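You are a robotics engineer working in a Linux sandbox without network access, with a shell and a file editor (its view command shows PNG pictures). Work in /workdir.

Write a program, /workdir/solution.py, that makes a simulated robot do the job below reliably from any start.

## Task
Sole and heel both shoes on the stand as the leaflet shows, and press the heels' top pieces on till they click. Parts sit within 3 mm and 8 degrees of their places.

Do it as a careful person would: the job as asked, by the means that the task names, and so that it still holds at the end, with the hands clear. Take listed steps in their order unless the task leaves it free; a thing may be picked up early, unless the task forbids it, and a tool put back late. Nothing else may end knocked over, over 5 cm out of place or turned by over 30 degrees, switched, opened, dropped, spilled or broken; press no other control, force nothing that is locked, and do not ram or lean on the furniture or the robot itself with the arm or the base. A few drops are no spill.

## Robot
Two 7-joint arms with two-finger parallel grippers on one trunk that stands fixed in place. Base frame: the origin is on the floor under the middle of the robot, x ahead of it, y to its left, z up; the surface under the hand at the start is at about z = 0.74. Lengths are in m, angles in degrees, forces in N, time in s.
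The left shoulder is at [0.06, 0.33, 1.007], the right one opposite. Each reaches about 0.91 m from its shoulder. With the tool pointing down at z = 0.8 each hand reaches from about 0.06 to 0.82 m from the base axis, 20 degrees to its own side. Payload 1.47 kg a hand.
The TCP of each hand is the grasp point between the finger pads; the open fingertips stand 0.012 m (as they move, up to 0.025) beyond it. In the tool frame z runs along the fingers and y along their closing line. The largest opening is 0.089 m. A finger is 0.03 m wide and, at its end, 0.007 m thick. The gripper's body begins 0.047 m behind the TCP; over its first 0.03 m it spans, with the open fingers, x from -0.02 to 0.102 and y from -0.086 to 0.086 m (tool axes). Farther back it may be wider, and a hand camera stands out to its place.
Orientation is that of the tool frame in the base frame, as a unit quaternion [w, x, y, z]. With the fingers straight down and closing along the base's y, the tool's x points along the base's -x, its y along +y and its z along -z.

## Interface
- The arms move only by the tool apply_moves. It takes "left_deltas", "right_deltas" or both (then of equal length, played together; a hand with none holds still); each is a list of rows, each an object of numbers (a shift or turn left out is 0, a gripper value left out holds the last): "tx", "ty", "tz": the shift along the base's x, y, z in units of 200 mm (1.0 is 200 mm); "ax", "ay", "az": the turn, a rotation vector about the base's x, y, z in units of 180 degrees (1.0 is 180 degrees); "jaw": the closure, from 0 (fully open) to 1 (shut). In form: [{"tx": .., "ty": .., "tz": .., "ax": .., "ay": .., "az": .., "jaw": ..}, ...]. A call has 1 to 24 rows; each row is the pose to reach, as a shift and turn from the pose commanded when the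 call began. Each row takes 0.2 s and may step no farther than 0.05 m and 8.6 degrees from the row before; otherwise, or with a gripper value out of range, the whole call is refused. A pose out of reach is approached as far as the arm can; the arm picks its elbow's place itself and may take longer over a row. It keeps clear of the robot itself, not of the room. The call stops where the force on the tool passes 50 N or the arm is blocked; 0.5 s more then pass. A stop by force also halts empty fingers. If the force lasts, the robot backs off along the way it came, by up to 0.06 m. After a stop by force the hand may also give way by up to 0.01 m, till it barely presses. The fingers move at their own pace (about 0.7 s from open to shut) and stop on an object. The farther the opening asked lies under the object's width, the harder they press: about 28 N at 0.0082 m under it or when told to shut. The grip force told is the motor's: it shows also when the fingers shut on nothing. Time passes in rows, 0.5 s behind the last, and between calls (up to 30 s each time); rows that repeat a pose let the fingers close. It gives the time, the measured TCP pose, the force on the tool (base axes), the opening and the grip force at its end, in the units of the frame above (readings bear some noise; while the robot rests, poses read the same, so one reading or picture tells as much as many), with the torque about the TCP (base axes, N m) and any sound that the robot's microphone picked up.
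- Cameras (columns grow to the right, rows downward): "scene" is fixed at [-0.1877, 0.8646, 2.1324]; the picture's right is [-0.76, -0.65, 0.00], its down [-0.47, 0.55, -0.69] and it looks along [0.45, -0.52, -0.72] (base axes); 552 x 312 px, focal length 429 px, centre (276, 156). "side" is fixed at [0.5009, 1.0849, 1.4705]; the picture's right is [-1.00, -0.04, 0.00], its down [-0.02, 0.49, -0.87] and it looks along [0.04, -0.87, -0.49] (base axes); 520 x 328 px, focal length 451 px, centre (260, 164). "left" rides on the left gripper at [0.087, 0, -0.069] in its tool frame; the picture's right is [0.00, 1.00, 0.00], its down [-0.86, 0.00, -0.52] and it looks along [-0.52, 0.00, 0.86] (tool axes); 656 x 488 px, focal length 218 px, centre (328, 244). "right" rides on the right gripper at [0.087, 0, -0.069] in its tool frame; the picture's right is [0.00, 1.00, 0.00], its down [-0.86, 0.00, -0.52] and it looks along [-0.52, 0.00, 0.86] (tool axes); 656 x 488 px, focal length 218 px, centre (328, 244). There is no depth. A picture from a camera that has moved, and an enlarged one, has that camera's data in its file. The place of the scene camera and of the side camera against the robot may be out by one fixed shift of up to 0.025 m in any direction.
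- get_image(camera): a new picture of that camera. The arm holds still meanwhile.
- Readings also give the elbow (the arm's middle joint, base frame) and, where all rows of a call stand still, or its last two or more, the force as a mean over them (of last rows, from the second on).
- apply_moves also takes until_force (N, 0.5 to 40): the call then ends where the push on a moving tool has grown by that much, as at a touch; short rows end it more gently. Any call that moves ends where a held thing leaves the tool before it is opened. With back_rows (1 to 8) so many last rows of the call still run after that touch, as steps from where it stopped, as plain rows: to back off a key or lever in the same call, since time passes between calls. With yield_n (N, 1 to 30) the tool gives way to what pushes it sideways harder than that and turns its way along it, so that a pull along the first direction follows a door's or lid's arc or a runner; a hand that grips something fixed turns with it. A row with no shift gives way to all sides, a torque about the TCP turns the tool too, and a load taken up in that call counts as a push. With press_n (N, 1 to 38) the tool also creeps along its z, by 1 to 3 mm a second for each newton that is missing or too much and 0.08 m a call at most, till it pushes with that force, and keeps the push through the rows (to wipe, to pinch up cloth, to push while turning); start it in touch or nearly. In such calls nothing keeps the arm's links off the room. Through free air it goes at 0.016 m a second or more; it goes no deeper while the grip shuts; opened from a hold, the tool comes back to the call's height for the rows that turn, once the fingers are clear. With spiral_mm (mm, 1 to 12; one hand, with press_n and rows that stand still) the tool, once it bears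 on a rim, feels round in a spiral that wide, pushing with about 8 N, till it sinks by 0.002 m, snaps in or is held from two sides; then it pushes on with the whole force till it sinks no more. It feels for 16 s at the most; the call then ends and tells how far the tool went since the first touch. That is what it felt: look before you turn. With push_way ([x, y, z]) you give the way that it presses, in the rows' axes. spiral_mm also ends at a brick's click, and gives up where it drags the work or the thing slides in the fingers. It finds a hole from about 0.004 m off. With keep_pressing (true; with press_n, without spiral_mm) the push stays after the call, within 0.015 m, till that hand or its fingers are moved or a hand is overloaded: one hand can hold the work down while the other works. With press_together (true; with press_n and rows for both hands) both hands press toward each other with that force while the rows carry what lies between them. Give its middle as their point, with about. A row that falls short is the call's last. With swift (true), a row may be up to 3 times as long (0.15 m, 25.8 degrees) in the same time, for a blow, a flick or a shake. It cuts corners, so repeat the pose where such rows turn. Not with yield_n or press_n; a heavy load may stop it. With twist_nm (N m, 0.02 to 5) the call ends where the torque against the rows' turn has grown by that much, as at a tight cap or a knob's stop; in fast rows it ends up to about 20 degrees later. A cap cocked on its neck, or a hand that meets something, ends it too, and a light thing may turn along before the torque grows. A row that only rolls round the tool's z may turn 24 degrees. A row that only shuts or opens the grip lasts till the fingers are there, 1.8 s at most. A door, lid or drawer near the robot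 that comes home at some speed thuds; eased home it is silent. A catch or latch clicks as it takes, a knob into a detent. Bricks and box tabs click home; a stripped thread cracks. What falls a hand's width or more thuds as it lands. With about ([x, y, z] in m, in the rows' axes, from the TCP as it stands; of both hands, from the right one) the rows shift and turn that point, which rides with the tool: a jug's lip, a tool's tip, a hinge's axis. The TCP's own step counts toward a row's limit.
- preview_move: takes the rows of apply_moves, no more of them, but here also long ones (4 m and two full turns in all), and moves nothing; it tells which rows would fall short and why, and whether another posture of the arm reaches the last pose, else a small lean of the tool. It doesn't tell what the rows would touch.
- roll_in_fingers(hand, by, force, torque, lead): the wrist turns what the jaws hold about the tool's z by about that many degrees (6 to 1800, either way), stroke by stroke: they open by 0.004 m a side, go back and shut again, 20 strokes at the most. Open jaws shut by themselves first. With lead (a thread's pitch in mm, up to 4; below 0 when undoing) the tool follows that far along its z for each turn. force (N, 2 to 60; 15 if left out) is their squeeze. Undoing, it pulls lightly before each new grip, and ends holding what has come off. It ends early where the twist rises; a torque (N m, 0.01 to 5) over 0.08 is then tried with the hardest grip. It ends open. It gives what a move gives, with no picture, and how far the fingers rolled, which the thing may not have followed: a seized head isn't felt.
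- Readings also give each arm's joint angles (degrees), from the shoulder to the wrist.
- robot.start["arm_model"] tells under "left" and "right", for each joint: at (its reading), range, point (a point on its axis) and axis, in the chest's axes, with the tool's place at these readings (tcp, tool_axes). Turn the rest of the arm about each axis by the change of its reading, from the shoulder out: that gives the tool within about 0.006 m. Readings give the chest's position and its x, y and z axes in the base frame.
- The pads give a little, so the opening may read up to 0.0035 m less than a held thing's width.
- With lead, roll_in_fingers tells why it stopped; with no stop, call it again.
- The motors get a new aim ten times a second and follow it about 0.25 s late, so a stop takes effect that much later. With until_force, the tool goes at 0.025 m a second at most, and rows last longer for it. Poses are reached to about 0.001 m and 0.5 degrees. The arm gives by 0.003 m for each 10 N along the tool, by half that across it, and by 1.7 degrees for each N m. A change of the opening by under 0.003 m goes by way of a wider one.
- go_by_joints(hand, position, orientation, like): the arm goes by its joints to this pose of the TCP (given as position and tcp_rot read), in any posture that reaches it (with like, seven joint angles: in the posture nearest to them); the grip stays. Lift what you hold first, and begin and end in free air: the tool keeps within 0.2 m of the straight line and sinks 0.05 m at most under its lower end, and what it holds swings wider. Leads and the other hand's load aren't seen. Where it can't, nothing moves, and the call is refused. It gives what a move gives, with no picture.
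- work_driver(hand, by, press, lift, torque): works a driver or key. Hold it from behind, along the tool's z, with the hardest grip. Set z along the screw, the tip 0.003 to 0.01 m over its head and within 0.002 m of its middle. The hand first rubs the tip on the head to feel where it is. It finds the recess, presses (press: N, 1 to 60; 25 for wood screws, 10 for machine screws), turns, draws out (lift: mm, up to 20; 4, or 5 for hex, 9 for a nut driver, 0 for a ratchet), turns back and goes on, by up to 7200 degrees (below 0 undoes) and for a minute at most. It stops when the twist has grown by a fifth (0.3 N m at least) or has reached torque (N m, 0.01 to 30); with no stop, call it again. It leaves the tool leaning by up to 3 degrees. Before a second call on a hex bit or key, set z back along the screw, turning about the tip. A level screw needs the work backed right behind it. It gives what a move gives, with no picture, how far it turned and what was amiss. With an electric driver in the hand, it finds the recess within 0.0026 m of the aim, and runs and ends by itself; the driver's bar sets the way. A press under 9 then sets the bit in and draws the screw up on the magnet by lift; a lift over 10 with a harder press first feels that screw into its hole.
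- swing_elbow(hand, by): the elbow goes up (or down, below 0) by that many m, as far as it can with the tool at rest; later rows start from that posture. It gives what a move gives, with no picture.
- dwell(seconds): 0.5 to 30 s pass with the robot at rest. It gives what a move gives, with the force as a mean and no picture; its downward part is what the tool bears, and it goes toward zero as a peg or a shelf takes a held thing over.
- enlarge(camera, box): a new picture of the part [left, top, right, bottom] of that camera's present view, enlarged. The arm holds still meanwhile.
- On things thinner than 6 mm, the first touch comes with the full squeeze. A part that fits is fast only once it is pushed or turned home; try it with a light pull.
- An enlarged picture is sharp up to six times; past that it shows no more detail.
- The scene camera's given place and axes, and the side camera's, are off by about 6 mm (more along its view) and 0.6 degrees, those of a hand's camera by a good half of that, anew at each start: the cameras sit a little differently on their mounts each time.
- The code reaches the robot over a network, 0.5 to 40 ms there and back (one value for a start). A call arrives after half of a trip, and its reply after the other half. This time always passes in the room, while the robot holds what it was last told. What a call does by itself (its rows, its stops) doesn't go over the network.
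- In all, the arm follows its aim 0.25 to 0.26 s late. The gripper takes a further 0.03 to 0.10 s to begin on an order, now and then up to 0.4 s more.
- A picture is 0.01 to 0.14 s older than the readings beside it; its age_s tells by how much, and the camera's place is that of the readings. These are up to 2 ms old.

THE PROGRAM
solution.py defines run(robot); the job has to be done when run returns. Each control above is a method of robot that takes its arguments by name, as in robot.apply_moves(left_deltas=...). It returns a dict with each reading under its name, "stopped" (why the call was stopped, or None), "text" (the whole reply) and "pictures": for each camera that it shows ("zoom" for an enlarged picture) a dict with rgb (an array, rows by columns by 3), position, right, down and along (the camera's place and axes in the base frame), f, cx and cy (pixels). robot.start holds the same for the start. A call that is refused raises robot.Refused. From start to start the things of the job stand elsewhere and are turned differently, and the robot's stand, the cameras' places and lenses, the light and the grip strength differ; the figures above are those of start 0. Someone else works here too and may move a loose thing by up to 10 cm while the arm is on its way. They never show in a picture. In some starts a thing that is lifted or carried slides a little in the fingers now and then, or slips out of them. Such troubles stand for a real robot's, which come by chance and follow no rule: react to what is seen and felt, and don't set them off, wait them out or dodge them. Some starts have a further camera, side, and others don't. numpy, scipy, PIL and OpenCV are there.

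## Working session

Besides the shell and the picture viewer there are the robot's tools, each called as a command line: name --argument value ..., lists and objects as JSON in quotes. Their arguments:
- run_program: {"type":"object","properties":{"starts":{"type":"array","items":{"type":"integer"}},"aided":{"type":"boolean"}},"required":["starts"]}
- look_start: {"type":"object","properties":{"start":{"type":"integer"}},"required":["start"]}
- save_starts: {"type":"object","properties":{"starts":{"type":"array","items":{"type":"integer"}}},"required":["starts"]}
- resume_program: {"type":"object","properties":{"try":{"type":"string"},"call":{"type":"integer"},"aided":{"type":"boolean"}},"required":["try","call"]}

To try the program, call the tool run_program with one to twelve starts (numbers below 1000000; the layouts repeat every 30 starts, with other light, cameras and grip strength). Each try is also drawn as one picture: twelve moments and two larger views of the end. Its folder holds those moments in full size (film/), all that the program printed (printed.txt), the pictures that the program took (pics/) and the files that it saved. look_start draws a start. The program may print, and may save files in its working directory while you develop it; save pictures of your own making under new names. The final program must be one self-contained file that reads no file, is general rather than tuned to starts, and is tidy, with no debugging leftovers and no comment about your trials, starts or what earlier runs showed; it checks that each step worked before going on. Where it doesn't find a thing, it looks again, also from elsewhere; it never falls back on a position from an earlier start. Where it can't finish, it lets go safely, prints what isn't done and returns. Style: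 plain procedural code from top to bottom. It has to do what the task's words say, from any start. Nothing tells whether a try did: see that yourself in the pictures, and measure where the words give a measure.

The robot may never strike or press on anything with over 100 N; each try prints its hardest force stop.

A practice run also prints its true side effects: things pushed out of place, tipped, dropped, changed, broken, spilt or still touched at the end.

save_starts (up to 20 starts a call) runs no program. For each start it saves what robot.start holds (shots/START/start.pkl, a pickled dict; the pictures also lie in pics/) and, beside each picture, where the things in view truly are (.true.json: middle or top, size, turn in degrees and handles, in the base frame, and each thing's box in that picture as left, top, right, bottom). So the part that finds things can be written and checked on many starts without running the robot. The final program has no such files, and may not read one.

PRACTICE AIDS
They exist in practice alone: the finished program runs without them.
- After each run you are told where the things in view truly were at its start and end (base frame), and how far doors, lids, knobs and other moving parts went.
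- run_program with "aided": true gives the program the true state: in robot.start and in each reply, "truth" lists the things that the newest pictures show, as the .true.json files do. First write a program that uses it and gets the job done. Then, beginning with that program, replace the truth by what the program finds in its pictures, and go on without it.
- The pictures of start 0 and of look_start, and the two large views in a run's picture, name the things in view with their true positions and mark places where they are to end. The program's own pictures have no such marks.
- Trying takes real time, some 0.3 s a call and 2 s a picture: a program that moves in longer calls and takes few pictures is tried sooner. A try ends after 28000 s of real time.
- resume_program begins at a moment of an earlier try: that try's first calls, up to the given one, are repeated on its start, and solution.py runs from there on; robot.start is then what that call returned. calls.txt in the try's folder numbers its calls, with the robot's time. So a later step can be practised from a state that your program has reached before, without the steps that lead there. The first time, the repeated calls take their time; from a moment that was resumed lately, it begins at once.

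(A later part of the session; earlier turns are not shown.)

run_program --starts '[1,2,3,5,7,8,9,10]' --aided true

```text
start 1: the program ran to its end; ended at 712 s after 448 calls; force stops 0; side effects: none; picture: runs/019_start1/film.png
truly, at the start (base frame, m): blue shank middle [0.726, -0.405, 0.757], turned -12.0 degrees; right-foot cork filler middle [0.617, -0.382, 0.757], turned -12.0 degrees; right-foot treaded outsole middle [0.663, -0.204, 0.758], turned -12.0 degrees; cream heel lift middle [0.685, -0.313, 0.758], turned -12.0 degrees; brown heel lift middle [0.525, -0.278, 0.758], turned -12.0 degrees; orange heel lift middle [0.767, -0.331, 0.758], turned -12.0 degrees; red heel lift middle [0.607, -0.296, 0.758], turned -12.0 degrees; blue shank middle [0.651, 0.411, 0.757], turned 5.0 degrees; left-foot cork filler middle [0.54, 0.402, 0.757], turned 5.0 degrees; left-foot treaded outsole middle [0.562, 0.22, 0.758], turned 5.0 degrees; cream heel lift middle [0.516, 0.318, 0.758], turned 5.0 degrees; brown heel lift middle [0.681, 0.332, 0.758], turned 5.0 degrees; orange heel lift middle [0.437, 0.311, 0.758], turned 5.0 degrees; red heel lift middle [0.601, 0.325, 0.758], turned 5.0 degrees; black heel top piece middle [0.513, -0.359, 0.759], turned -12.0 degrees; black heel top piece middle [0.434, 0.392, 0.759], turned 5.0 degrees
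truly, at the end (base frame, m): right-foot cork filler middle [0.741, -0.046, 0.868], turned 1.0 degrees; right-foot treaded outsole middle [0.675, -0.045, 0.875], turned 0.0 degrees; cream heel lift middle [0.586, -0.045, 0.884], turned 0.0 degrees; brown heel lift middle [0.587, -0.045, 0.893], turned 0.0 degrees; orange heel lift middle [0.588, -0.045, 0.902], turned 0.0 degrees; red heel lift middle [0.589, -0.045, 0.911], turned 0.0 degrees; blue shank middle [0.662, 0.071, 0.868], turned 0.0 degrees; left-foot cork filler middle [0.743, 0.076, 0.868], turned 0.0 degrees; left-foot treaded outsole middle [0.675, 0.076, 0.875], turned 0.0 degrees; cream heel lift middle [0.586, 0.075, 0.884], turned 0.0 degrees; brown heel lift middle [0.587, 0.075, 0.893], turned 0.0 degrees; orange heel lift middle [0.588, 0.076, 0.902], turned 0.0 degrees; red heel lift middle [0.589, 0.076, 0.911], turned 0.0 degrees; black heel top piece middle [0.589, -0.045, 0.921], turned 0.0 degrees; black heel top piece middle [0.589, 0.075, 0.921], turned 0.0 degrees; left-foot parts board middle [0.56, 0.303, 0.747], turned -85.0 degrees
-0.04, 0.0, -0.02]
#401 636s    truth black heel top piece [0.589, 0.075, 0.921] 0 0 [0.916, 0.925]
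#401 636s measure [592.3 75.2 924.9 | 0.1 -0.0 0.0] 1
#401 636s check [-0.02, -0.1, -0.1] [0.02, -0.01, 0.06]
#405 644s press 12 [-0.28, -0.11, 0.26] [-4.9, 3.3, 11.2] True
#409 649s    truth black heel top piece [0.589, 0.075, 0.921] 0 0 [0.916, 0.925]
#409 649s measure [592.4 75.1 924.6 | 0.1 -0.0 0.0] 1
#409 649s check [0.09, -0.25, -0.37] [0.02, -0.01, 0.06]
#410 652s ===== right top piece
#411 652s found [518.5 -360.5 767.0 | -23.0 1.0 0.4]
#414 659s    truth black heel top piece [0.513, -0.359, 0.759] -12 0 [0.754, 0.763]
#414 659s measure [515.4 -359.0 762.5 | -12.2 -0.0 -0.0] 1
#416 661s    truth black heel top piece [0.513, -0.359, 0.759] -12 0 [0.754, 0.763]
#416 661s measure [515.3 -359.0 763.1 | -12.2 -0.0 -0.0] 1
#418 665s   settle [0.17, 0.53, 0.47] False [-0.2, 0.4, 0.5]
#419 666s grip 0.05 0.0498 26.9 [0.1, -0.4, -0.2] [0.7, 16.5, -4.2, 131.4, 2.2, 32.4, 7.1]
#423 674s travel None [20.9, 27.1, 9.9, 82.2, -5.0, 71.3, 31.1]
#424 674s    truth black heel top piece [0.589, -0.044, 0.942] 0 2 [0.936, 0.947]
#424 674s in hand [-0.21, 0.25, 0.92] [2.16, -0.1, 0.14] 0.9655 0.0498 [591.2 -44.1 946.2 | 0.5 -0.3 1.8]
#426 679s   enter True [1.07, -1.05, 5.27] [-0.4, 0.2, -0.2] [-0.03, 0.01, 0.02]
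#427 680s travel None [21.9, 28.6, 9.4, 79.9, -6.4, 73.4, 32.2]
#428 680s    truth black heel top piece [0.591, -0.045, 0.94] 0 0 [0.935, 0.945]
#428 680s in hand [0.11, 0.26, -0.29] [-0.04, 0.03, 0.02] 0.9885 0.0498 [592.6 -44.9 944.3 | 0.0 0.2 -0.0]
#430 684s   enter True [-0.12, -0.08, 2.98] [-0.5, 0.5, -1.1] [0.03, 0.04, 0.02]
#431 686s travel None [21.9, 28.2, 9.3, 80.4, -6.3, 73.2, 32.3]
#432 686s    truth black heel top piece [0.589, -0.045, 0.941] 0 0 [0.936, 0.946]
#432 686s in hand [0.2, -0.13, 0.36] [-0.07, -0.03, -0.05] 0.977 0.0498 [591.4 -45.1 945.4 | -0.0 0.0 0.0]
#434 690s   enter False [-0.33, -0.5, 1.24] [-0.1, 0.0, 1.5] [-0.01, 0.0, 0.02]
#439 696s    truth black heel top piece [0.59, -0.045, 0.922] 0 0 [0.917, 0.927]
#439 696s measure [591.4 -45.2 926.0 | -0.1 -0.0 0.0] 1
#439 696s check [-0.39, -0.32, 0.85] [0.01, 0.0, -0.17]
#443 704s TEXT ['heard: snap']
#443 704s press 12 [-0.42, 0.67, -0.04] [-4.1, -2.7, 11.1] True
#447 709s    truth black heel top piece [0.589, -0.045, 0.921] 0 0 [0.916, 0.925]
#447 709s measure [591.4 -44.9 925.0 | -0.3 -0.0 0.0] 1
#447 709s check [-0.45, 0.0, -0.18] [0.01, -0.0, -0.32]
cpu 45.905354633 elbow -0.3404

start 2: the program ran to its end; ended at 754 s after 482 calls; force stops 0; side effects: none; picture: runs/019_start2/film.png
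truly, at the start (base frame, m): blue shank middle [0.783, -0.364, 0.757], turned 6.0 degrees; right-foot cork filler middle [0.672, -0.375, 0.757], turned 6.0 degrees; right-foot treaded outsole middle [0.66, -0.193, 0.758], turned 6.0 degrees; cream heel lift middle [0.715, -0.289, 0.758], turned 6.0 degrees; brown heel lift middle [0.553, -0.306, 0.758], turned 6.0 degrees; orange heel lift middle [0.798, -0.281, 0.758], turned 6.0 degrees; red heel lift middle [0.636, -0.297, 0.758], turned 6.0 degrees; blue shank middle [0.727, 0.41, 0.757], turned 2.0 degrees; left-foot cork filler middle [0.615, 0.406, 0.757], turned 2.0 degrees; left-foot treaded outsole middle [0.629, 0.224, 0.758], turned 2.0 degrees; cream heel lift middle [0.588, 0.324, 0.758], turned 2.0 degrees; brown heel lift middle [0.753, 0.33, 0.758], turned 2.0 degrees; orange heel lift middle [0.508, 0.32, 0.758], turned 2.0 degrees; red heel lift middle [0.673, 0.327, 0.758], turned 2.0 degrees; black heel top piece middle [0.567, -0.386, 0.759], turned 6.0 degrees; black heel top piece middle [0.509, 0.401, 0.759], turned 2.0 degrees
truly, at the end (base frame, m): blue shank middle [0.712, -0.041, 0.868], turned -1.0 degrees; right-foot cork filler middle [0.791, -0.045, 0.868], turned 0.0 degrees; right-foot treaded outsole middle [0.725, -0.045, 0.875], turned 0.0 degrees; cream heel lift middle [0.636, -0.045, 0.884], turned 0.0 degrees; brown heel lift middle [0.637, -0.045, 0.893], turned 0.0 degrees; orange heel lift middle [0.638, -0.045, 0.902], turned 0.0 degrees; red heel lift middle [0.639, -0.045, 0.911], turned 0.0 degrees; blue shank middle [0.712, 0.071, 0.868], turned 0.0 degrees; left-foot cork filler middle [0.793, 0.076, 0.868], turned -1.0 degrees; left-foot treaded outsole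 middle [0.725, 0.076, 0.875], turned 0.0 degrees; cream heel lift middle [0.636, 0.075, 0.884], turned 0.0 degrees; brown heel lift middle [0.637, 0.075, 0.893], turned 0.0 degrees; orange heel lift middle [0.638, 0.075, 0.902], turned 0.0 degrees; red heel lift middle [0.639, 0.075, 0.911], turned 0.0 degrees; black heel top piece middle [0.639, -0.045, 0.921], turned 0.0 degrees; black heel top piece middle [0.557, 0.378, 0.755], turned 20.0 degrees
rip 0.05 0.0619 0.6 [-0.8, -0.4, 3.4] [22.4, 23.0, -24.3, 126.0, 3.6, 28.8, 17.8]
#433 674s found [552.5 369.8 749.0 | 20.9 -1.4 1.0]
#435 677s    truth black heel top piece [0.557, 0.368, 0.755] 21 8 [0.744, 0.765]
#435 677s measure [552.5 368.5 746.6 | 20.8 0.0 0.0] 0.6613
#437 680s    truth black heel top piece [0.557, 0.368, 0.755] 21 8 [0.744, 0.765]
#437 680s measure [553.5 368.8 751.4 | 21.1 -2.3 6.1] 0.7742
#439 684s   settle [-0.2, -0.49, 12.99] True [-1.1, -0.2, 2.2]
#441 686s    NEW black heel top piece [0.557, 0.378, 0.754] 20 8
#441 686s   settle [2.7, 1.91, 7.99] True [-1.4, 1.5, 1.6]
#443 688s   settle [2.3, 1.61, 6.89] True [-2.4, 2.9, 3.4]
#443 688s grip 0.05 0.0638 1.9 [-2.4, 2.9, 3.4] [21.1, 24.9, -23.8, 123.0, 6.3, 33.7, 15.6]
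#447 696s FAILED left top piece
#447 696s ===== right top piece
#448 696s found [563.3 -391.6 756.2 | -83.8 0.7 -0.3]
#451 703s    truth black heel top piece [0.567, -0.386, 0.759] 6 0 [0.754, 0.763]
#451 703s measure [560.5 -379.9 746.8 | -85.4 -0.4 7.8] 0.629
#453 706s    truth black heel top piece [0.567, -0.386, 0.759] 6 0 [0.754, 0.763]
#453 706s measure [560.2 -373.3 741.7 | -84.7 0.0 -0.0] 0.4919
#454 706s found [569.6 -384.5 762.8 | 5.8 -0.1 0.2]
#456 713s    truth black heel top piece [0.567, -0.386, 0.759] 6 0 [0.754, 0.763]
#456 713s measure [569.4 -385.1 762.5 | 5.9 0.0 -0.0] 1
#458 714s    truth black heel top piece [0.567, -0.386, 0.759] 6 0 [0.754, 0.763]
#458 714s measure [569.6 -385.0 762.8 | 6.1 0.0 -0.0] 1
#460 718s   settle [-0.36, -0.76, 0.56] False [0.1, 0.6, -0.3]
#461 720s grip 0.05 0.0497 27 [-0.1, 0.2, 0.1] [17.6, 26.9, -24.5, 118.2, 17.4, 38.4, -24.4]
#465 728s travel None [36.8, 38.9, -17.6, 64.8, 11.1, 78.1, 20.8]
#466 728s    truth black heel top piece [0.639, -0.046, 0.941] 0 1 [0.936, 0.947]
#466 728s in hand [0.44, -0.01, 0.91] [1.41, -0.17, 0.04] 1 0.0497 [642.3 -45.2 945.7 | -0.2 -0.1 1.3]
#468 732s TEXT ['heard: snap']
#468 732s   enter False [-0.14, -0.35, 0.08] [-2.2, -2.5, 1.4] [0.03, -0.05, -0.02]
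#473 738s    truth black heel top piece [0.639, -0.045, 0.921] 0 0 [0.916, 0.925]
#473 738s measure [642.4 -44.3 925.2 | 0.0 -0.0 -0.0] 1
#473 738s check [-0.15, -0.08, 0.12] [-0.0, 0.01, 0.09]
#477 746s press 12 [0.02, -0.42, -0.03] [-4.3, -3.1, 12.5] True
#481 750s    truth black heel top piece [0.639, -0.045, 0.921] 0 0 [0.916, 0.925]
#481 750s measure [642.2 -44.2 924.9 | -0.1 -0.0 -0.0] 1
#481 750s check [-0.41, -0.04, -0.14] [-0.0, 0.01, -0.08]
cpu 56.164345858 elbow -0.3448

start 3: the program ran to its end; ended at 818 s after 516 calls; force stops 0; side effects: none; picture: runs/019_start3/film.png
truly, at the start (base frame, m): blue shank middle [0.709, -0.351, 0.757], turned 1.0 degrees; right-foot cork filler middle [0.598, -0.354, 0.757], turned 1.0 degrees; right-foot treaded outsole middle [0.6, -0.171, 0.758], turned 1.0 degrees; cream heel lift middle [0.647, -0.272, 0.758], turned 1.0 degrees; brown heel lift middle [0.484, -0.276, 0.758], turned 1.0 degrees; orange heel lift middle [0.731, -0.269, 0.758], turned 1.0 degrees; red heel lift middle [0.568, -0.274, 0.758], turned 1.0 degrees; blue shank middle [0.748, 0.431, 0.757], turned 9.0 degrees; left-foot cork filler middle [0.638, 0.414, 0.757], turned 9.0 degrees; left-foot treaded outsole middle [0.672, 0.234, 0.758], turned 9.0 degrees; cream heel lift middle [0.62, 0.329, 0.758], turned 9.0 degrees; brown heel lift middle [0.783, 0.355, 0.758], turned 9.0 degrees; orange heel lift middle [0.541, 0.317, 0.758], turned 9.0 degrees; red heel lift middle [0.704, 0.342, 0.758], turned 9.0 degrees; black heel top piece middle [0.492, -0.357, 0.759], turned 1.0 degrees; black heel top piece middle [0.533, 0.397, 0.759], turned 9.0 degrees
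truly, at the end (base frame, m): blue shank middle [0.612, -0.04, 0.868], turned 0.0 degrees; right-foot cork filler middle [0.692, -0.045, 0.868], turned 1.0 degrees; right-foot treaded outsole middle [0.625, -0.045, 0.875], turned 0.0 degrees; cream heel lift middle [0.536, -0.045, 0.884], turned 0.0 degrees; brown heel lift middle [0.537, -0.045, 0.893], turned 0.0 degrees; orange heel lift middle [0.766, -0.259, 0.755], turned -23.0 degrees; red heel lift middle [0.539, -0.045, 0.902], turned 0.0 degrees; blue shank middle [0.612, 0.071, 0.868], turned 0.0 degrees; left-foot cork filler middle [0.692, 0.076, 0.868], turned 0.0 degrees; left-foot treaded outsole middle [0.625, 0.075, 0.875], turned 0.0 degrees; cream heel lift middle [0.536, 0.075, 0.884], turned 0.0 degrees; brown heel lift middle [0.537, 0.075, 0.893], turned 0.0 degrees; orange heel lift middle [0.538, 0.075, 0.902], turned 0.0 degrees; red heel lift middle [0.539, 0.075, 0.911], turned 0.0 degrees; black heel top piece middle [0.539, -0.045, 0.921], turned 0.0 degrees; black heel top piece middle [0.539, 0.075, 0.921], turned 0.0 degrees
ck heel top piece [0.534, 0.399, 0.759] 9 0 [0.754, 0.763]
#461 731s measure [536.1 399.4 763.5 | 8.8 -0.0 -0.0] 0.9919
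#463 735s   settle [-0.06, -0.67, -0.06] False [-0.2, 0.1, 0.3]
#464 736s grip 0.05 0.0501 25.5 [0.2, 0.5, 0.6] [3.8, 20.4, -12.0, 126.0, 7.3, 34.3, -5.0]
#468 744s travel None [24.0, 14.8, 4.4, 99.7, -1.2, 65.6, 28.8]
#469 744s    truth black heel top piece [0.539, 0.075, 0.94] 0 0 [0.936, 0.945]
#469 744s in hand [-0.19, 0.01, 0.34] [-0.17, -0.24, 0.08] 1 0.0501 [541.7 75.2 945.4 | 0.4 -0.1 -0.2]
#471 749s TEXT ['heard: snap']
#471 749s   enter True [0.02, 0.32, 0.54] [-0.2, 0.2, -1.2] [-0.02, -0.06, 0.0]
#472 750s   set False [0.02, 0.32, 0.54] [-0.9, -0.1, 2.8]
#477 755s    truth black heel top piece [0.539, 0.075, 0.921] 0 0 [0.916, 0.925]
#477 755s measure [541.7 75.5 925.1 | -0.2 -0.0 -0.0] 1
#477 755s check [0.09, 0.1, -0.12] [0.02, -0.01, -0.31]
#481 763s press 12 [-0.18, -0.17, 0.0] [-4.5, 2.5, 12.2] True
#485 768s    truth black heel top piece [0.539, 0.075, 0.921] 0 0 [0.916, 0.925]
#485 768s measure [541.3 75.4 925.0 | -0.2 -0.0 -0.0] 1
#485 768s check [-0.23, 0.07, -0.19] [0.02, -0.01, -0.3]
#486 772s ===== right top piece
#487 772s found [494.5 -358.5 763.3 | -16.0 0.0 -0.1]
#490 777s    truth black heel top piece [0.492, -0.357, 0.759] 1 0 [0.754, 0.763]
#490 777s measure [493.7 -356.1 762.4 | 1.6 0.0 -0.0] 1
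#492 779s    truth black heel top piece [0.492, -0.357, 0.759] 1 0 [0.754, 0.763]
#492 779s measure [494.1 -356.6 763.2 | 1.7 -0.0 -0.0] 1
#494 782s   settle [-0.08, 0.45, 0.64] False [0.7, -0.6, -0.6]
#495 784s grip 0.05 0.05 24.4 [-0.8, 0.6, -0.1] [2.2, 13.4, -5.5, 136.2, 2.4, 30.7, -6.9]
#499 792s travel None [21.1, 18.0, 11.2, 95.6, -3.8, 66.7, 33.1]
#500 792s    truth black heel top piece [0.54, -0.044, 0.941] 0 2 [0.935, 0.946]
#500 792s in hand [0.01, 0.52, 0.87] [1.8, -0.09, 0.16] 0.9038 0.05 [542.3 -44.0 945.4 | 0.2 -0.3 1.9]
#502 796s   enter False [0.12, -0.13, 1.21] [-1.7, -0.3, 3.4] [-0.03, 0.04, 0.02]
#507 802s    truth black heel top piece [0.54, -0.045, 0.922] 0 0 [0.917, 0.927]
#507 802s measure [542.1 -44.6 926.2 | 0.1 -0.0 -0.0] 1
#507 802s check [-0.02, -0.08, 1.12] [-0.01, 0.0, 0.07]
#511 810s TEXT ['heard: snap']
#511 810s press 12 [-0.03, 0.32, 0.13] [-5.0, -3.6, 11.8] True
#515 814s    truth black heel top piece [0.539, -0.045, 0.921] 0 0 [0.916, 0.925]
#515 814s measure [541.7 -44.6 925.2 | 0.1 -0.0 -0.0] 1
#515 814s check [-0.41, -0.06, 0.09] [-0.01, 0.0, 0.07]
cpu 65.538279146 elbow -0.3368

start 5: the program ran to its end; ended at 770 s after 488 calls; force stops 0; side effects: none; picture: runs/019_start5/film.png
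truly, at the start (base frame, m): blue shank middle [0.771, -0.487, 0.757], turned 0.0 degrees; right-foot cork filler middle [0.659, -0.488, 0.757], turned 0.0 degrees; right-foot treaded outsole middle [0.665, -0.305, 0.758], turned 0.0 degrees; cream heel lift middle [0.71, -0.406, 0.758], turned 0.0 degrees; brown heel lift middle [0.547, -0.407, 0.758], turned 0.0 degrees; orange heel lift middle [0.794, -0.406, 0.758], turned 0.0 degrees; red heel lift middle [0.631, -0.406, 0.758], turned 0.0 degrees; blue shank middle [0.733, 0.306, 0.757], turned -9.0 degrees; left-foot cork filler middle [0.623, 0.324, 0.757], turned -9.0 degrees; left-foot treaded outsole middle [0.601, 0.142, 0.758], turned -9.0 degrees; cream heel lift middle [0.58, 0.249, 0.758], turned -9.0 degrees; brown heel lift middle [0.743, 0.223, 0.758], turned -9.0 degrees; orange heel lift middle [0.501, 0.261, 0.758], turned -9.0 degrees; red heel lift middle [0.664, 0.235, 0.758], turned -9.0 degrees; black heel top piece middle [0.553, -0.488, 0.759], turned 0.0 degrees; black heel top piece middle [0.519, 0.34, 0.759], turned -9.0 degrees
truly, at the end (base frame, m): blue shank middle [0.662, -0.141, 0.868], turned 0.0 degrees; right-foot cork filler middle [0.742, -0.145, 0.868], turned -1.0 degrees; right-foot treaded outsole middle [0.675, -0.145, 0.875], turned 0.0 degrees; cream heel lift middle [0.586, -0.145, 0.884], turned 0.0 degrees; brown heel lift middle [0.587, -0.145, 0.893], turned 0.0 degrees; orange heel lift middle [0.588, -0.145, 0.902], turned 0.0 degrees; red heel lift middle [0.589, -0.144, 0.911], turned 0.0 degrees; blue shank middle [0.662, -0.029, 0.868], turned 1.0 degrees; left-foot cork filler middle [0.743, -0.025, 0.868], turned 1.0 degrees; left-foot treaded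 outsole middle [0.675, -0.024, 0.875], turned 0.0 degrees; cream heel lift middle [0.586, -0.025, 0.884], turned 0.0 degrees; brown heel lift middle [0.587, -0.024, 0.893], turned 0.0 degrees; orange heel lift middle [0.588, -0.025, 0.902], turned 0.0 degrees; red heel lift middle [0.589, -0.025, 0.911], turned 0.0 degrees; black heel top piece middle [0.589, -0.145, 0.921], turned 0.0 degrees; black heel top piece middle [0.589, -0.025, 0.921], turned 0.0 degrees
 763.2 | -43.4 -0.0 -0.0] 0.9919
#434 686s    truth black heel top piece [0.588, 0.251, 0.759] -43 0 [0.754, 0.763]
#434 686s measure [589.9 248.9 763.4 | -43.4 -0.0 0.0] 1
#436 689s   settle [-0.18, 0.52, -0.57] False [0.4, 0.1, 0.6]
#437 691s grip 0.05 0.05 26.8 [-0.9, 0.0, 2.5] [16.5, 27.5, -8.4, 114.7, 8.6, 36.6, -41.1]
#441 699s travel None [39.2, 33.6, -7.4, 72.3, 2.9, 72.5, 32.1]
#442 699s    truth black heel top piece [0.59, -0.025, 0.941] -1 0 [0.937, 0.946]
#442 699s in hand [0.29, 0.45, 0.26] [-0.03, -0.17, -0.43] 1 0.05 [592.1 -24.6 946.1 | -0.6 -0.1 0.1]
#444 703s TEXT ['heard: snap']
#444 703s   enter False [-0.25, -0.03, -0.13] [-0.7, -0.4, 0.1] [0.13, -0.1, 0.01]
#449 708s    truth black heel top piece [0.589, -0.025, 0.921] 0 0 [0.916, 0.925]
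#449 708s measure [592.1 -24.7 924.8 | -0.2 -0.0 0.0] 1
#449 708s check [0.13, 0.06, -0.38] [0.01, -0.02, -0.15]
#453 716s press 12 [0.58, 0.05, -0.04] [-4.1, 2.7, 11.3] True
#457 721s    truth black heel top piece [0.589, -0.025, 0.921] 0 0 [0.916, 0.925]
#457 721s measure [591.9 -24.8 925.0 | -0.2 -0.0 0.0] 1
#457 721s check [-0.1, -0.04, -0.2] [0.01, -0.02, -0.17]
#458 725s ===== right top piece
#459 725s found [556.4 -486.1 765.5 | 2.1 -0.0 -0.3]
#462 729s    truth black heel top piece [0.553, -0.487, 0.759] 0 0 [0.754, 0.763]
#462 729s measure [554.9 -486.6 762.5 | 0.3 -0.0 -0.0] 1
#464 731s    truth black heel top piece [0.553, -0.487, 0.759] 0 0 [0.754, 0.763]
#464 731s measure [554.9 -486.5 763.1 | 0.4 0.0 -0.0] 1
#466 735s   settle [0.13, -0.18, 0.55] False [-1.2, -0.8, 0.5]
#467 736s grip 0.05 0.05 27.1 [-0.2, 0.5, 0.1] [21.2, 33.1, -40.9, 115.7, 31.7, 42.6, -39.8]
#471 744s travel None [53.1, 23.1, -40.8, 94.0, 15.8, 68.9, 8.8]
#472 744s    truth black heel top piece [0.59, -0.145, 0.942] 0 2 [0.937, 0.948]
#472 744s in hand [-0.15, 0.6, 0.82] [1.84, -0.09, 0.63] 1 0.05 [592.6 -143.8 946.8 | 0.5 -0.1 1.7]
#474 749s   enter False [0.23, 0.02, 1.42] [-3.2, 0.2, 3.3] [0.01, 0.09, 0.02]
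#479 755s    truth black heel top piece [0.59, -0.145, 0.922] 0 0 [0.917, 0.927]
#479 755s measure [591.9 -144.2 925.9 | -0.0 -0.0 -0.0] 1
#479 755s check [0.01, -0.21, 0.95] [-0.0, -0.0, -0.1]
#483 762s TEXT ['heard: snap']
#483 762s press 12 [-0.17, -0.33, 0.25] [-5.1, -1.0, 11.5] True
#487 767s    truth black heel top piece [0.589, -0.145, 0.921] 0 0 [0.916, 0.925]
#487 767s measure [591.6 -144.0 925.2 | -0.0 -0.0 -0.0] 1
#487 767s check [-0.26, -0.07, 0.16] [-0.0, -0.0, -0.05]
cpu 60.634264909 elbow -0.3542

start 7: the program ran to its end; ended at 709 s after 440 calls; force stops 0; side effects: none; picture: runs/019_start7/film.png
truly, at the start (base frame, m): blue shank middle [0.746, -0.404, 0.757], turned -3.0 degrees; right-foot cork filler middle [0.635, -0.398, 0.757], turned -3.0 degrees; right-foot treaded outsole middle [0.651, -0.216, 0.758], turned -3.0 degrees; cream heel lift middle [0.69, -0.32, 0.758], turned -3.0 degrees; brown heel lift middle [0.527, -0.311, 0.758], turned -3.0 degrees; orange heel lift middle [0.774, -0.325, 0.758], turned -3.0 degrees; red heel lift middle [0.611, -0.316, 0.758], turned -3.0 degrees; blue shank middle [0.708, 0.433, 0.757], turned 13.0 degrees; left-foot cork filler middle [0.599, 0.408, 0.757], turned 13.0 degrees; left-foot treaded outsole middle [0.648, 0.231, 0.758], turned 13.0 degrees; cream heel lift middle [0.589, 0.322, 0.758], turned 13.0 degrees; brown heel lift middle [0.749, 0.36, 0.758], turned 13.0 degrees; orange heel lift middle [0.511, 0.303, 0.758], turned 13.0 degrees; red heel lift middle [0.671, 0.341, 0.758], turned 13.0 degrees; black heel top piece middle [0.529, -0.392, 0.759], turned -3.0 degrees; black heel top piece middle [0.496, 0.383, 0.759], turned 13.0 degrees
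truly, at the end (base frame, m): blue shank middle [0.662, -0.041, 0.868], turned 0.0 degrees; right-foot cork filler middle [0.742, -0.045, 0.868], turned -1.0 degrees; right-foot treaded outsole middle [0.675, -0.045, 0.875], turned 0.0 degrees; cream heel lift middle [0.586, -0.045, 0.884], turned 0.0 degrees; brown heel lift middle [0.587, -0.044, 0.893], turned 0.0 degrees; orange heel lift middle [0.588, -0.045, 0.902], turned 0.0 degrees; red heel lift middle [0.589, -0.045, 0.911], turned 0.0 degrees; blue shank middle [0.662, 0.071, 0.868], turned 0.0 degrees; left-foot cork filler middle [0.741, 0.076, 0.868], turned 1.0 degrees; left-foot treaded outsole middle [0.675, 0.075, 0.875], turned 0.0 degrees; cream heel lift middle [0.586, 0.075, 0.884], turned 0.0 degrees; brown heel lift middle [0.587, 0.075, 0.893], turned 0.0 degrees; orange heel lift middle [0.588, 0.076, 0.902], turned 0.0 degrees; red heel lift middle [0.589, 0.075, 0.911], turned 0.0 degrees; black heel top piece middle [0.589, -0.045, 0.921], turned 0.0 degrees; black heel top piece middle [0.589, 0.075, 0.921], turned 0.0 degrees
382.9 763.2 | 13.3 -0.0 0.0] 1
#386 620s    truth black heel top piece [0.496, 0.383, 0.759] 13 0 [0.754, 0.763]
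#386 620s measure [499.1 382.7 763.3 | 13.3 -0.0 0.0] 1
#388 623s   settle [-0.0, -0.61, -0.03] False [0.4, -0.2, 0.0]
#389 625s grip 0.05 0.0506 27.1 [-0.2, -0.1, -0.2] [-7.8, 14.3, 0.9, 134.7, 0.0, 30.9, 6.5]
#393 633s travel None [11.2, 24.6, 18.0, 87.1, -7.8, 69.4, 30.1]
#394 633s    truth black heel top piece [0.589, 0.075, 0.941] -1 2 [0.935, 0.947]
#394 633s in hand [-0.62, -1.01, 0.95] [-2.29, -0.04, -1.0] 1 0.0506 [591.8 74.5 946.0 | -1.4 -0.2 -2.3]
#396 637s   enter False [0.36, -0.08, 1.59] [-0.4, 0.0, 1.8] [0.05, -0.02, 0.01]
#397 638s TEXT ['heard: snap']
#401 643s    truth black heel top piece [0.589, 0.075, 0.921] 0 0 [0.916, 0.925]
#401 643s measure [591.8 74.6 924.9 | 0.1 -0.0 0.0] 1
#401 643s check [-0.34, -0.25, -0.24] [0.0, 0.01, 0.12]
#405 651s press 12 [-0.34, 0.16, -0.03] [-4.2, 3.1, 11.0] True
#409 656s    truth black heel top piece [0.589, 0.075, 0.921] 0 0 [0.916, 0.925]
#409 656s measure [591.8 74.6 925.0 | 0.0 -0.0 0.0] 1
#409 656s check [-0.39, -0.24, -0.17] [0.0, 0.01, 0.09]
#410 659s ===== right top piece
#411 659s found [534.7 -390.9 772.1 | -2.1 0.1 1.1]
#414 667s    truth black heel top piece [0.529, -0.392, 0.759] -3 0 [0.754, 0.763]
#414 667s measure [530.4 -392.4 762.3 | -3.0 -0.0 -0.0] 0.9677
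#416 669s    truth black heel top piece [0.529, -0.392, 0.759] -3 0 [0.754, 0.763]
#416 669s measure [530.4 -392.5 762.8 | -2.9 0.0 -0.0] 1
#418 672s   settle [-0.4, -0.13, 0.13] False [-0.2, 0.5, -0.9]
#419 674s grip 0.05 0.0501 27 [-0.4, -0.9, 0.2] [4.1, 19.4, -11.5, 127.5, 6.8, 33.7, -9.3]
#423 682s travel None [25.7, 26.8, 3.3, 82.4, -1.6, 71.2, 29.5]
#424 682s    truth black heel top piece [0.59, -0.045, 0.941] 0 1 [0.936, 0.946]
#424 682s in hand [0.29, 0.32, 0.39] [-0.44, -0.12, -0.14] 1 0.0501 [591.8 -45.3 945.5 | -0.3 -0.0 -0.7]
#426 687s TEXT ['heard: snap']
#426 687s   enter False [-0.24, 0.19, 0.25] [-0.4, -0.3, 2.3] [0.04, -0.01, 0.0]
#431 692s    truth black heel top piece [0.589, -0.045, 0.921] 0 0 [0.916, 0.925]
#431 692s measure [591.1 -44.8 924.6 | 0.1 -0.0 0.0] 1
#431 692s check [-0.45, 0.03, -0.16] [-0.01, -0.01, 0.12]
#435 700s press 12 [-0.2, 0.02, 0.56] [-5.1, -3.4, 10.4] True
#439 705s    truth black heel top piece [0.589, -0.045, 0.921] 0 0 [0.916, 0.925]
#439 705s measure [591.3 -44.9 924.7 | 0.1 -0.0 0.0] 1
#439 705s check [-0.27, -0.06, -0.1] [-0.01, -0.01, 0.1]
cpu 48.84107604 elbow -0.3566

start 8: the program ran to its end; ended at 699 s after 440 calls; force stops 0; side effects: none; picture: runs/019_start8/film.png
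truly, at the start (base frame, m): blue shank middle [0.696, -0.355, 0.757], turned 11.0 degrees; right-foot cork filler middle [0.587, -0.376, 0.757], turned 11.0 degrees; right-foot treaded outsole middle [0.559, -0.195, 0.758], turned 11.0 degrees; cream heel lift middle [0.622, -0.287, 0.758], turned 11.0 degrees; brown heel lift middle [0.462, -0.317, 0.758], turned 11.0 degrees; orange heel lift middle [0.705, -0.271, 0.758], turned 11.0 degrees; red heel lift middle [0.544, -0.302, 0.758], turned 11.0 degrees; blue shank middle [0.802, 0.413, 0.757], turned 1.0 degrees; left-foot cork filler middle [0.691, 0.411, 0.757], turned 1.0 degrees; left-foot treaded outsole middle [0.7, 0.228, 0.758], turned 1.0 degrees; cream heel lift middle [0.662, 0.33, 0.758], turned 1.0 degrees; brown heel lift middle [0.826, 0.332, 0.758], turned 1.0 degrees; orange heel lift middle [0.581, 0.328, 0.758], turned 1.0 degrees; red heel lift middle [0.746, 0.331, 0.758], turned 1.0 degrees; black heel top piece middle [0.482, -0.396, 0.759], turned 11.0 degrees; black heel top piece middle [0.585, 0.41, 0.759], turned 1.0 degrees
truly, at the end (base frame, m): right-foot cork filler middle [0.692, -0.045, 0.868], turned 0.0 degrees; right-foot treaded outsole middle [0.625, -0.045, 0.875], turned 0.0 degrees; cream heel lift middle [0.536, -0.044, 0.884], turned 0.0 degrees; brown heel lift middle [0.537, -0.045, 0.893], turned 0.0 degrees; orange heel lift middle [0.538, -0.045, 0.902], turned 0.0 degrees; red heel lift middle [0.539, -0.044, 0.911], turned 0.0 degrees; blue shank middle [0.612, 0.071, 0.868], turned 0.0 degrees; left-foot cork filler middle [0.692, 0.075, 0.868], turned 0.0 degrees; left-foot treaded outsole middle [0.625, 0.075, 0.875], turned 0.0 degrees; cream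 heel lift middle [0.536, 0.075, 0.884], turned 0.0 degrees; brown heel lift middle [0.537, 0.075, 0.893], turned 0.0 degrees; orange heel lift middle [0.538, 0.075, 0.902], turned 0.0 degrees; red heel lift middle [0.539, 0.075, 0.911], turned 0.0 degrees; black heel top piece middle [0.539, -0.045, 0.921], turned 0.0 degrees; black heel top piece middle [0.539, 0.075, 0.921], turned 0.0 degrees; right-foot parts board middle [0.58, -0.276, 0.747], turned -79.0 degrees
 [587.6 410.2 763.2 | 0.8 -0.0 0.0] 1
#386 613s    truth black heel top piece [0.585, 0.41, 0.759] 1 0 [0.754, 0.763]
#386 613s measure [587.6 410.2 763.3 | 0.8 -0.0 0.0] 1
#388 616s   settle [-0.08, -0.08, -0.57] False [0.0, -0.7, 0.2]
#389 618s grip 0.05 0.0498 27.4 [-0.4, -0.4, -0.6] [6.3, 27.5, -15.5, 116.0, 12.9, 35.5, -16.8]
#393 626s travel None [29.4, 12.9, -1.2, 102.8, -1.1, 61.9, 28.8]
#394 626s    truth black heel top piece [0.539, 0.076, 0.941] 0 2 [0.935, 0.947]
#394 626s in hand [-0.33, 0.32, 0.63] [1.98, -0.22, 0.65] 1 0.0498 [541.7 76.0 945.6 | 0.5 -0.2 2.1]
#396 630s   enter False [0.27, -0.41, 0.99] [-0.5, 0.2, 2.2] [0.05, 0.0, 0.0]
#401 636s    truth black heel top piece [0.54, 0.075, 0.922] 0 0 [0.917, 0.927]
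#401 636s measure [542.3 75.7 926.0 | -0.2 -0.0 0.0] 1
#401 636s check [0.13, -0.29, 0.81] [-0.01, 0.0, -0.21]
#405 644s TEXT ['heard: snap']
#405 644s press 12 [-0.23, -0.45, 0.1] [-5.2, 2.2, 12.1] True
#409 648s    truth black heel top piece [0.539, 0.075, 0.921] 0 0 [0.916, 0.925]
#409 648s measure [541.9 75.8 925.1 | -0.2 -0.0 0.0] 1
#409 648s check [-0.24, -0.11, -0.16] [-0.01, 0.0, -0.19]
#410 652s ===== right top piece
#411 652s found [486.0 -394.8 763.1 | 13.0 0.7 -0.3]
#414 657s    truth black heel top piece [0.482, -0.396, 0.759] 11 0 [0.754, 0.763]
#414 657s measure [485.2 -394.5 762.7 | 10.9 -0.0 -0.0] 1
#416 659s    truth black heel top piece [0.482, -0.396, 0.759] 11 0 [0.754, 0.763]
#416 659s measure [485.1 -394.5 762.8 | 11.0 -0.0 -0.0] 1
#418 662s   settle [0.72, -0.1, 0.24] False [-0.2, -0.1, 0.2]
#419 664s grip 0.05 0.05 27.7 [0.6, 0.1, 0.2] [6.7, 13.1, -14.7, 137.4, 6.3, 29.8, -23.9]
#423 672s travel None [26.4, 18.1, 5.1, 95.1, -2.2, 66.9, 32.2]
#424 672s    truth black heel top piece [0.541, -0.044, 0.942] 0 2 [0.936, 0.947]
#424 672s in hand [0.97, 0.65, 0.91] [1.98, -0.13, 0.35] 0.9882 0.05 [543.9 -44.0 946.2 | 0.3 -0.2 1.9]
#426 677s   enter False [0.04, -0.36, 1.06] [-1.5, -1.4, 3.5] [0.04, 0.03, 0.03]
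#431 683s    truth black heel top piece [0.54, -0.045, 0.922] 0 0 [0.917, 0.927]
#431 683s measure [542.4 -44.5 926.3 | -0.2 -0.0 0.0] 1
#431 683s check [-0.18, -0.26, 1.34] [0.01, 0.03, -0.3]
#435 690s TEXT ['heard: snap']
#435 690s press 12 [0.01, 0.17, 0.26] [-4.8, -3.2, 12.1] True
#439 695s    truth black heel top piece [0.539, -0.045, 0.921] 0 0 [0.916, 0.925]
#439 695s measure [541.9 -44.4 925.1 | -0.3 -0.0 -0.0] 1
#439 695s check [-0.67, -0.09, 0.07] [0.01, 0.03, -0.38]
cpu 43.030379191 elbow -0.3438

start 9: the program ran to its end; ended at 714 s after 450 calls; force stops 0; side effects: none; picture: runs/019_start9/film.png
truly, at the start (base frame, m): blue shank middle [0.718, -0.36, 0.757], turned 7.0 degrees; right-foot cork filler middle [0.607, -0.375, 0.757], turned 7.0 degrees; right-foot treaded outsole middle [0.59, -0.192, 0.758], turned 7.0 degrees; cream heel lift middle [0.648, -0.287, 0.758], turned 7.0 degrees; brown heel lift middle [0.486, -0.308, 0.758], turned 7.0 degrees; orange heel lift middle [0.731, -0.277, 0.758], turned 7.0 degrees; red heel lift middle [0.569, -0.298, 0.758], turned 7.0 degrees; blue shank middle [0.786, 0.44, 0.757], turned 6.0 degrees; left-foot cork filler middle [0.675, 0.429, 0.757], turned 6.0 degrees; left-foot treaded outsole middle [0.699, 0.247, 0.758], turned 6.0 degrees; cream heel lift middle [0.653, 0.345, 0.758], turned 6.0 degrees; brown heel lift middle [0.817, 0.361, 0.758], turned 6.0 degrees; orange heel lift middle [0.573, 0.337, 0.758], turned 6.0 degrees; red heel lift middle [0.737, 0.353, 0.758], turned 6.0 degrees; black heel top piece middle [0.502, -0.388, 0.759], turned 7.0 degrees; black heel top piece middle [0.569, 0.418, 0.759], turned 6.0 degrees
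truly, at the end (base frame, m): blue shank middle [0.662, -0.041, 0.868], turned 0.0 degrees; right-foot cork filler middle [0.742, -0.045, 0.868], turned -1.0 degrees; right-foot treaded outsole middle [0.675, -0.045, 0.875], turned 0.0 degrees; cream heel lift middle [0.586, -0.045, 0.884], turned 0.0 degrees; brown heel lift middle [0.587, -0.044, 0.893], turned 0.0 degrees; orange heel lift middle [0.588, -0.045, 0.902], turned 0.0 degrees; red heel lift middle [0.589, -0.045, 0.911], turned 0.0 degrees; blue shank middle [0.662, 0.071, 0.868], turned 0.0 degrees; left-foot cork filler middle [0.742, 0.076, 0.868], turned 1.0 degrees; left-foot treaded outsole middle [0.675, 0.075, 0.875], turned 0.0 degrees; cream heel lift middle [0.586, 0.075, 0.884], turned 0.0 degrees; brown heel lift middle [0.587, 0.075, 0.893], turned 0.0 degrees; orange heel lift middle [0.588, 0.075, 0.902], turned -1.0 degrees; red heel lift middle [0.589, 0.075, 0.911], turned 0.0 degrees; black heel top piece middle [0.589, -0.045, 0.921], turned 0.0 degrees; black heel top piece middle [0.589, 0.075, 0.921], turned 0.0 degrees
0.0, -19.9]
#399 635s travel None [43.5, 25.0, -22.7, 87.1, 9.8, 69.4, 19.6]
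#400 635s    truth black heel top piece [0.59, 0.077, 0.941] 0 1 [0.936, 0.947]
#400 635s in hand [0.22, 0.32, 0.52] [1.03, -0.19, 0.16] 1 0.0502 [592.8 76.6 946.0 | 0.3 -0.4 1.2]
#402 640s   enter True [0.79, -0.2, 3.27] [-1.1, 0.4, 0.4] [0.01, -0.01, 0.0]
#403 641s travel None [42.5, 24.9, -21.9, 87.3, 11.0, 69.3, 18.4]
#404 641s    truth black heel top piece [0.589, 0.075, 0.94] 0 0 [0.936, 0.945]
#404 641s in hand [0.0, -0.05, -0.11] [0.01, 0.0, 0.05] 1 0.0502 [592.0 75.4 945.0 | -0.1 0.1 -0.2]
#406 646s   enter False [-0.0, -0.55, 0.95] [1.0, -0.5, 1.6] [-0.03, -0.01, 0.02]
#411 651s    truth black heel top piece [0.589, 0.075, 0.922] 0 0 [0.917, 0.927]
#411 651s measure [592.2 75.3 926.4 | 0.1 -0.0 0.0] 1
#411 651s check [-0.2, -0.13, 1.36] [0.01, -0.01, 0.1]
#415 659s TEXT ['heard: snap']
#415 659s press 12 [0.22, 0.84, 0.15] [-4.4, 3.3, 12.7] True
#419 664s    truth black heel top piece [0.589, 0.075, 0.921] 0 0 [0.916, 0.925]
#419 664s measure [592.1 75.3 924.9 | 0.1 -0.0 0.0] 1
#419 664s check [-0.31, -0.19, -0.1] [0.01, -0.01, 0.07]
#420 667s ===== right top piece
#421 667s found [505.8 -389.2 764.3 | -4.3 -0.1 -0.9]
#424 673s    truth black heel top piece [0.502, -0.388, 0.759] 7 0 [0.754, 0.763]
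#424 673s measure [504.5 -387.7 762.3 | 7.5 0.0 -0.0] 1
#426 675s    truth black heel top piece [0.502, -0.388, 0.759] 7 0 [0.754, 0.763]
#426 675s measure [504.6 -387.6 762.8 | 7.7 0.0 -0.0] 1
#428 678s   settle [0.36, -0.26, 0.21] False [-0.6, -0.5, 0.3]
#429 680s grip 0.05 0.0502 22 [-0.7, -0.3, 0.0] [-1.7, 15.5, -5.6, 133.3, 3.0, 31.3, -17.4]
#433 688s travel None [21.0, 27.1, 9.5, 82.5, -4.7, 70.9, 30.5]
#434 688s    truth black heel top piece [0.589, -0.045, 0.94] 0 1 [0.935, 0.946]
#434 688s in hand [-0.01, -0.36, 0.67] [-0.68, -0.16, -0.24] 0.9902 0.0502 [592.0 -45.2 944.8 | 0.1 -0.0 -0.9]
#436 692s   enter False [0.1, 0.0, 0.96] [-0.8, -0.8, 3.0] [-0.05, 0.04, 0.01]
#441 698s    truth black heel top piece [0.59, -0.045, 0.922] 0 0 [0.917, 0.927]
#441 698s measure [592.2 -44.9 925.8 | 0.2 -0.0 0.0] 1
#441 698s check [-0.18, -0.01, 0.91] [0.01, -0.01, 0.06]
#445 706s TEXT ['heard: snap']
#445 706s press 12 [0.08, 0.2, 0.16] [-4.4, -2.9, 12.5] True
#449 711s    truth black heel top piece [0.589, -0.045, 0.921] 0 0 [0.916, 0.925]
#449 711s measure [592.2 -44.9 924.8 | 0.1 -0.0 0.0] 1
#449 711s check [-0.22, -0.0, -0.08] [0.01, -0.02, -0.02]
cpu 45.736822804 elbow -0.3696

start 10: the program ran to its end; ended at 782 s after 484 calls; force stops 0; side effects: none; picture: runs/019_start10/film.png
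truly, at the start (base frame, m): blue shank middle [0.673, -0.456, 0.757], turned -6.0 degrees; right-foot cork filler middle [0.562, -0.445, 0.757], turned -6.0 degrees; right-foot treaded outsole middle [0.588, -0.263, 0.758], turned -6.0 degrees; cream heel lift middle [0.622, -0.369, 0.758], turned -6.0 degrees; brown heel lift middle [0.459, -0.352, 0.758], turned -6.0 degrees; orange heel lift middle [0.705, -0.378, 0.758], turned -6.0 degrees; red heel lift middle [0.543, -0.361, 0.758], turned -6.0 degrees; blue shank middle [0.658, 0.366, 0.757], turned 3.0 degrees; left-foot cork filler middle [0.547, 0.362, 0.757], turned 3.0 degrees; left-foot treaded outsole middle [0.561, 0.179, 0.758], turned 3.0 degrees; cream heel lift middle [0.52, 0.279, 0.758], turned 3.0 degrees; brown heel lift middle [0.684, 0.286, 0.758], turned 3.0 degrees; orange heel lift middle [0.44, 0.275, 0.758], turned 3.0 degrees; red heel lift middle [0.604, 0.283, 0.758], turned 3.0 degrees; black heel top piece middle [0.457, -0.433, 0.759], turned -6.0 degrees; black heel top piece middle [0.441, 0.357, 0.759], turned 3.0 degrees
truly, at the end (base frame, m): right-foot cork filler middle [0.691, -0.095, 0.868], turned 0.0 degrees; right-foot treaded outsole middle [0.625, -0.096, 0.875], turned 0.0 degrees; cream heel lift middle [0.536, -0.095, 0.884], turned 0.0 degrees; brown heel lift middle [0.537, -0.095, 0.893], turned 0.0 degrees; orange heel lift middle [0.739, -0.404, 0.755], turned 24.0 degrees; red heel lift middle [0.539, -0.095, 0.902], turned 0.0 degrees; blue shank middle [0.612, 0.021, 0.868], turned 0.0 degrees; left-foot cork filler middle [0.692, 0.025, 0.868], turned 0.0 degrees; left-foot treaded outsole middle [0.625, 0.025, 0.875], turned 0.0 degrees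; cream heel lift middle [0.536, 0.025, 0.884], turned 0.0 degrees; brown heel lift middle [0.537, 0.025, 0.893], turned 0.0 degrees; orange heel lift middle [0.538, 0.025, 0.902], turned 0.0 degrees; red heel lift middle [0.538, 0.025, 0.911], turned 0.0 degrees; black heel top piece middle [0.539, -0.095, 0.921], turned 0.0 degrees; black heel top piece middle [0.539, 0.025, 0.921], turned 0.0 degrees; right-foot parts board middle [0.584, -0.346, 0.747], turned -96.0 degrees
lse [0.2, 0.2, 0.5]
#430 691s grip 0.05 0.0503 22.8 [0.9, 0.2, 1.1] [-11.3, 5.9, 6.9, 147.1, -1.1, 27.0, -1.0]
#434 699s travel None [11.5, 21.2, 24.9, 92.8, -9.5, 68.0, 38.4]
#435 699s    truth black heel top piece [0.54, 0.026, 0.942] 0 2 [0.936, 0.947]
#435 699s in hand [0.15, 1.02, 0.9] [2.03, -0.06, 0.11] 0.9886 0.0503 [542.6 26.1 946.4 | -0.0 -0.1 2.1]
#437 704s   enter False [-0.28, -0.2, 1.27] [1.0, 0.9, 3.3] [-0.02, 0.0, -0.03]
#442 709s    truth black heel top piece [0.54, 0.025, 0.922] 0 0 [0.917, 0.927]
#442 709s measure [541.9 25.2 926.2 | -0.1 -0.0 0.0] 1
#442 709s check [0.05, -0.24, 1.01] [0.01, -0.01, -0.02]
#446 717s TEXT ['heard: snap']
#446 717s press 12 [-0.19, -1.6, 0.04] [-6.2, 4.6, 13.2] True
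#450 722s    truth black heel top piece [0.539, 0.025, 0.921] 0 0 [0.916, 0.925]
#450 722s measure [541.7 25.3 925.1 | -0.1 -0.0 0.0] 1
#450 722s check [-0.19, -0.13, -0.07] [0.01, -0.01, -0.03]
#451 726s ===== right top piece
#452 726s found [445.7 -440.0 749.6 | -95.5 1.1 -1.6]
#455 734s    truth black heel top piece [0.457, -0.433, 0.759] -6 0 [0.754, 0.763]
#455 734s measure [445.3 -443.0 753.1 | -96.2 0.0 0.0] 0.4032
#455 734s AWKWARD
#456 734s found [460.0 -432.3 762.6 | -5.9 0.1 0.1]
#458 740s    truth black heel top piece [0.457, -0.433, 0.759] -6 0 [0.754, 0.763]
#458 740s measure [459.1 -432.6 762.8 | -5.9 -0.0 -0.0] 1
#460 742s    truth black heel top piece [0.457, -0.433, 0.759] -6 0 [0.754, 0.763]
#460 742s measure [459.3 -432.9 763.2 | -5.8 -0.0 -0.0] 1
#462 746s   settle [-0.42, -0.52, 0.39] False [-0.2, -0.3, 0.3]
#463 748s grip 0.05 0.0501 22.7 [0.8, 0.2, 1.3] [-13.2, 10.1, -1.3, 141.0, 0.8, 29.1, -9.4]
#467 756s travel None [8.3, 13.7, 19.4, 102.2, -4.6, 64.9, 28.9]
#468 756s    truth black heel top piece [0.539, -0.096, 0.939] 0 1 [0.934, 0.944]
#468 756s in hand [0.3, 0.03, 0.68] [0.55, -0.22, -0.06] 1 0.0501 [542.3 -95.2 944.3 | 0.1 -0.1 0.7]
#470 760s TEXT ['heard: snap']
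#470 760s   enter True [0.1, 0.21, 0.45] [0.4, -0.9, -1.0] [0.08, -0.07, 0.01]
#475 766s    truth black heel top piece [0.539, -0.095, 0.921] 0 0 [0.916, 0.925]
#475 766s measure [542.0 -94.4 925.3 | 0.0 -0.0 0.0] 1
#475 766s check [-0.53, 0.22, 0.15] [-0.01, 0.02, -0.04]
#479 774s press 12 [-0.3, 0.05, 0.23] [-4.1, -1.8, 12.0] True
#483 779s    truth black heel top piece [0.539, -0.095, 0.921] 0 0 [0.916, 0.925]
#483 779s measure [542.2 -94.7 925.1 | 0.0 -0.0 0.0] 1
#483 779s check [-0.31, -0.02, 0.03] [-0.01, 0.02, -0.06]
cpu 61.287829017 elbow -0.3785
```

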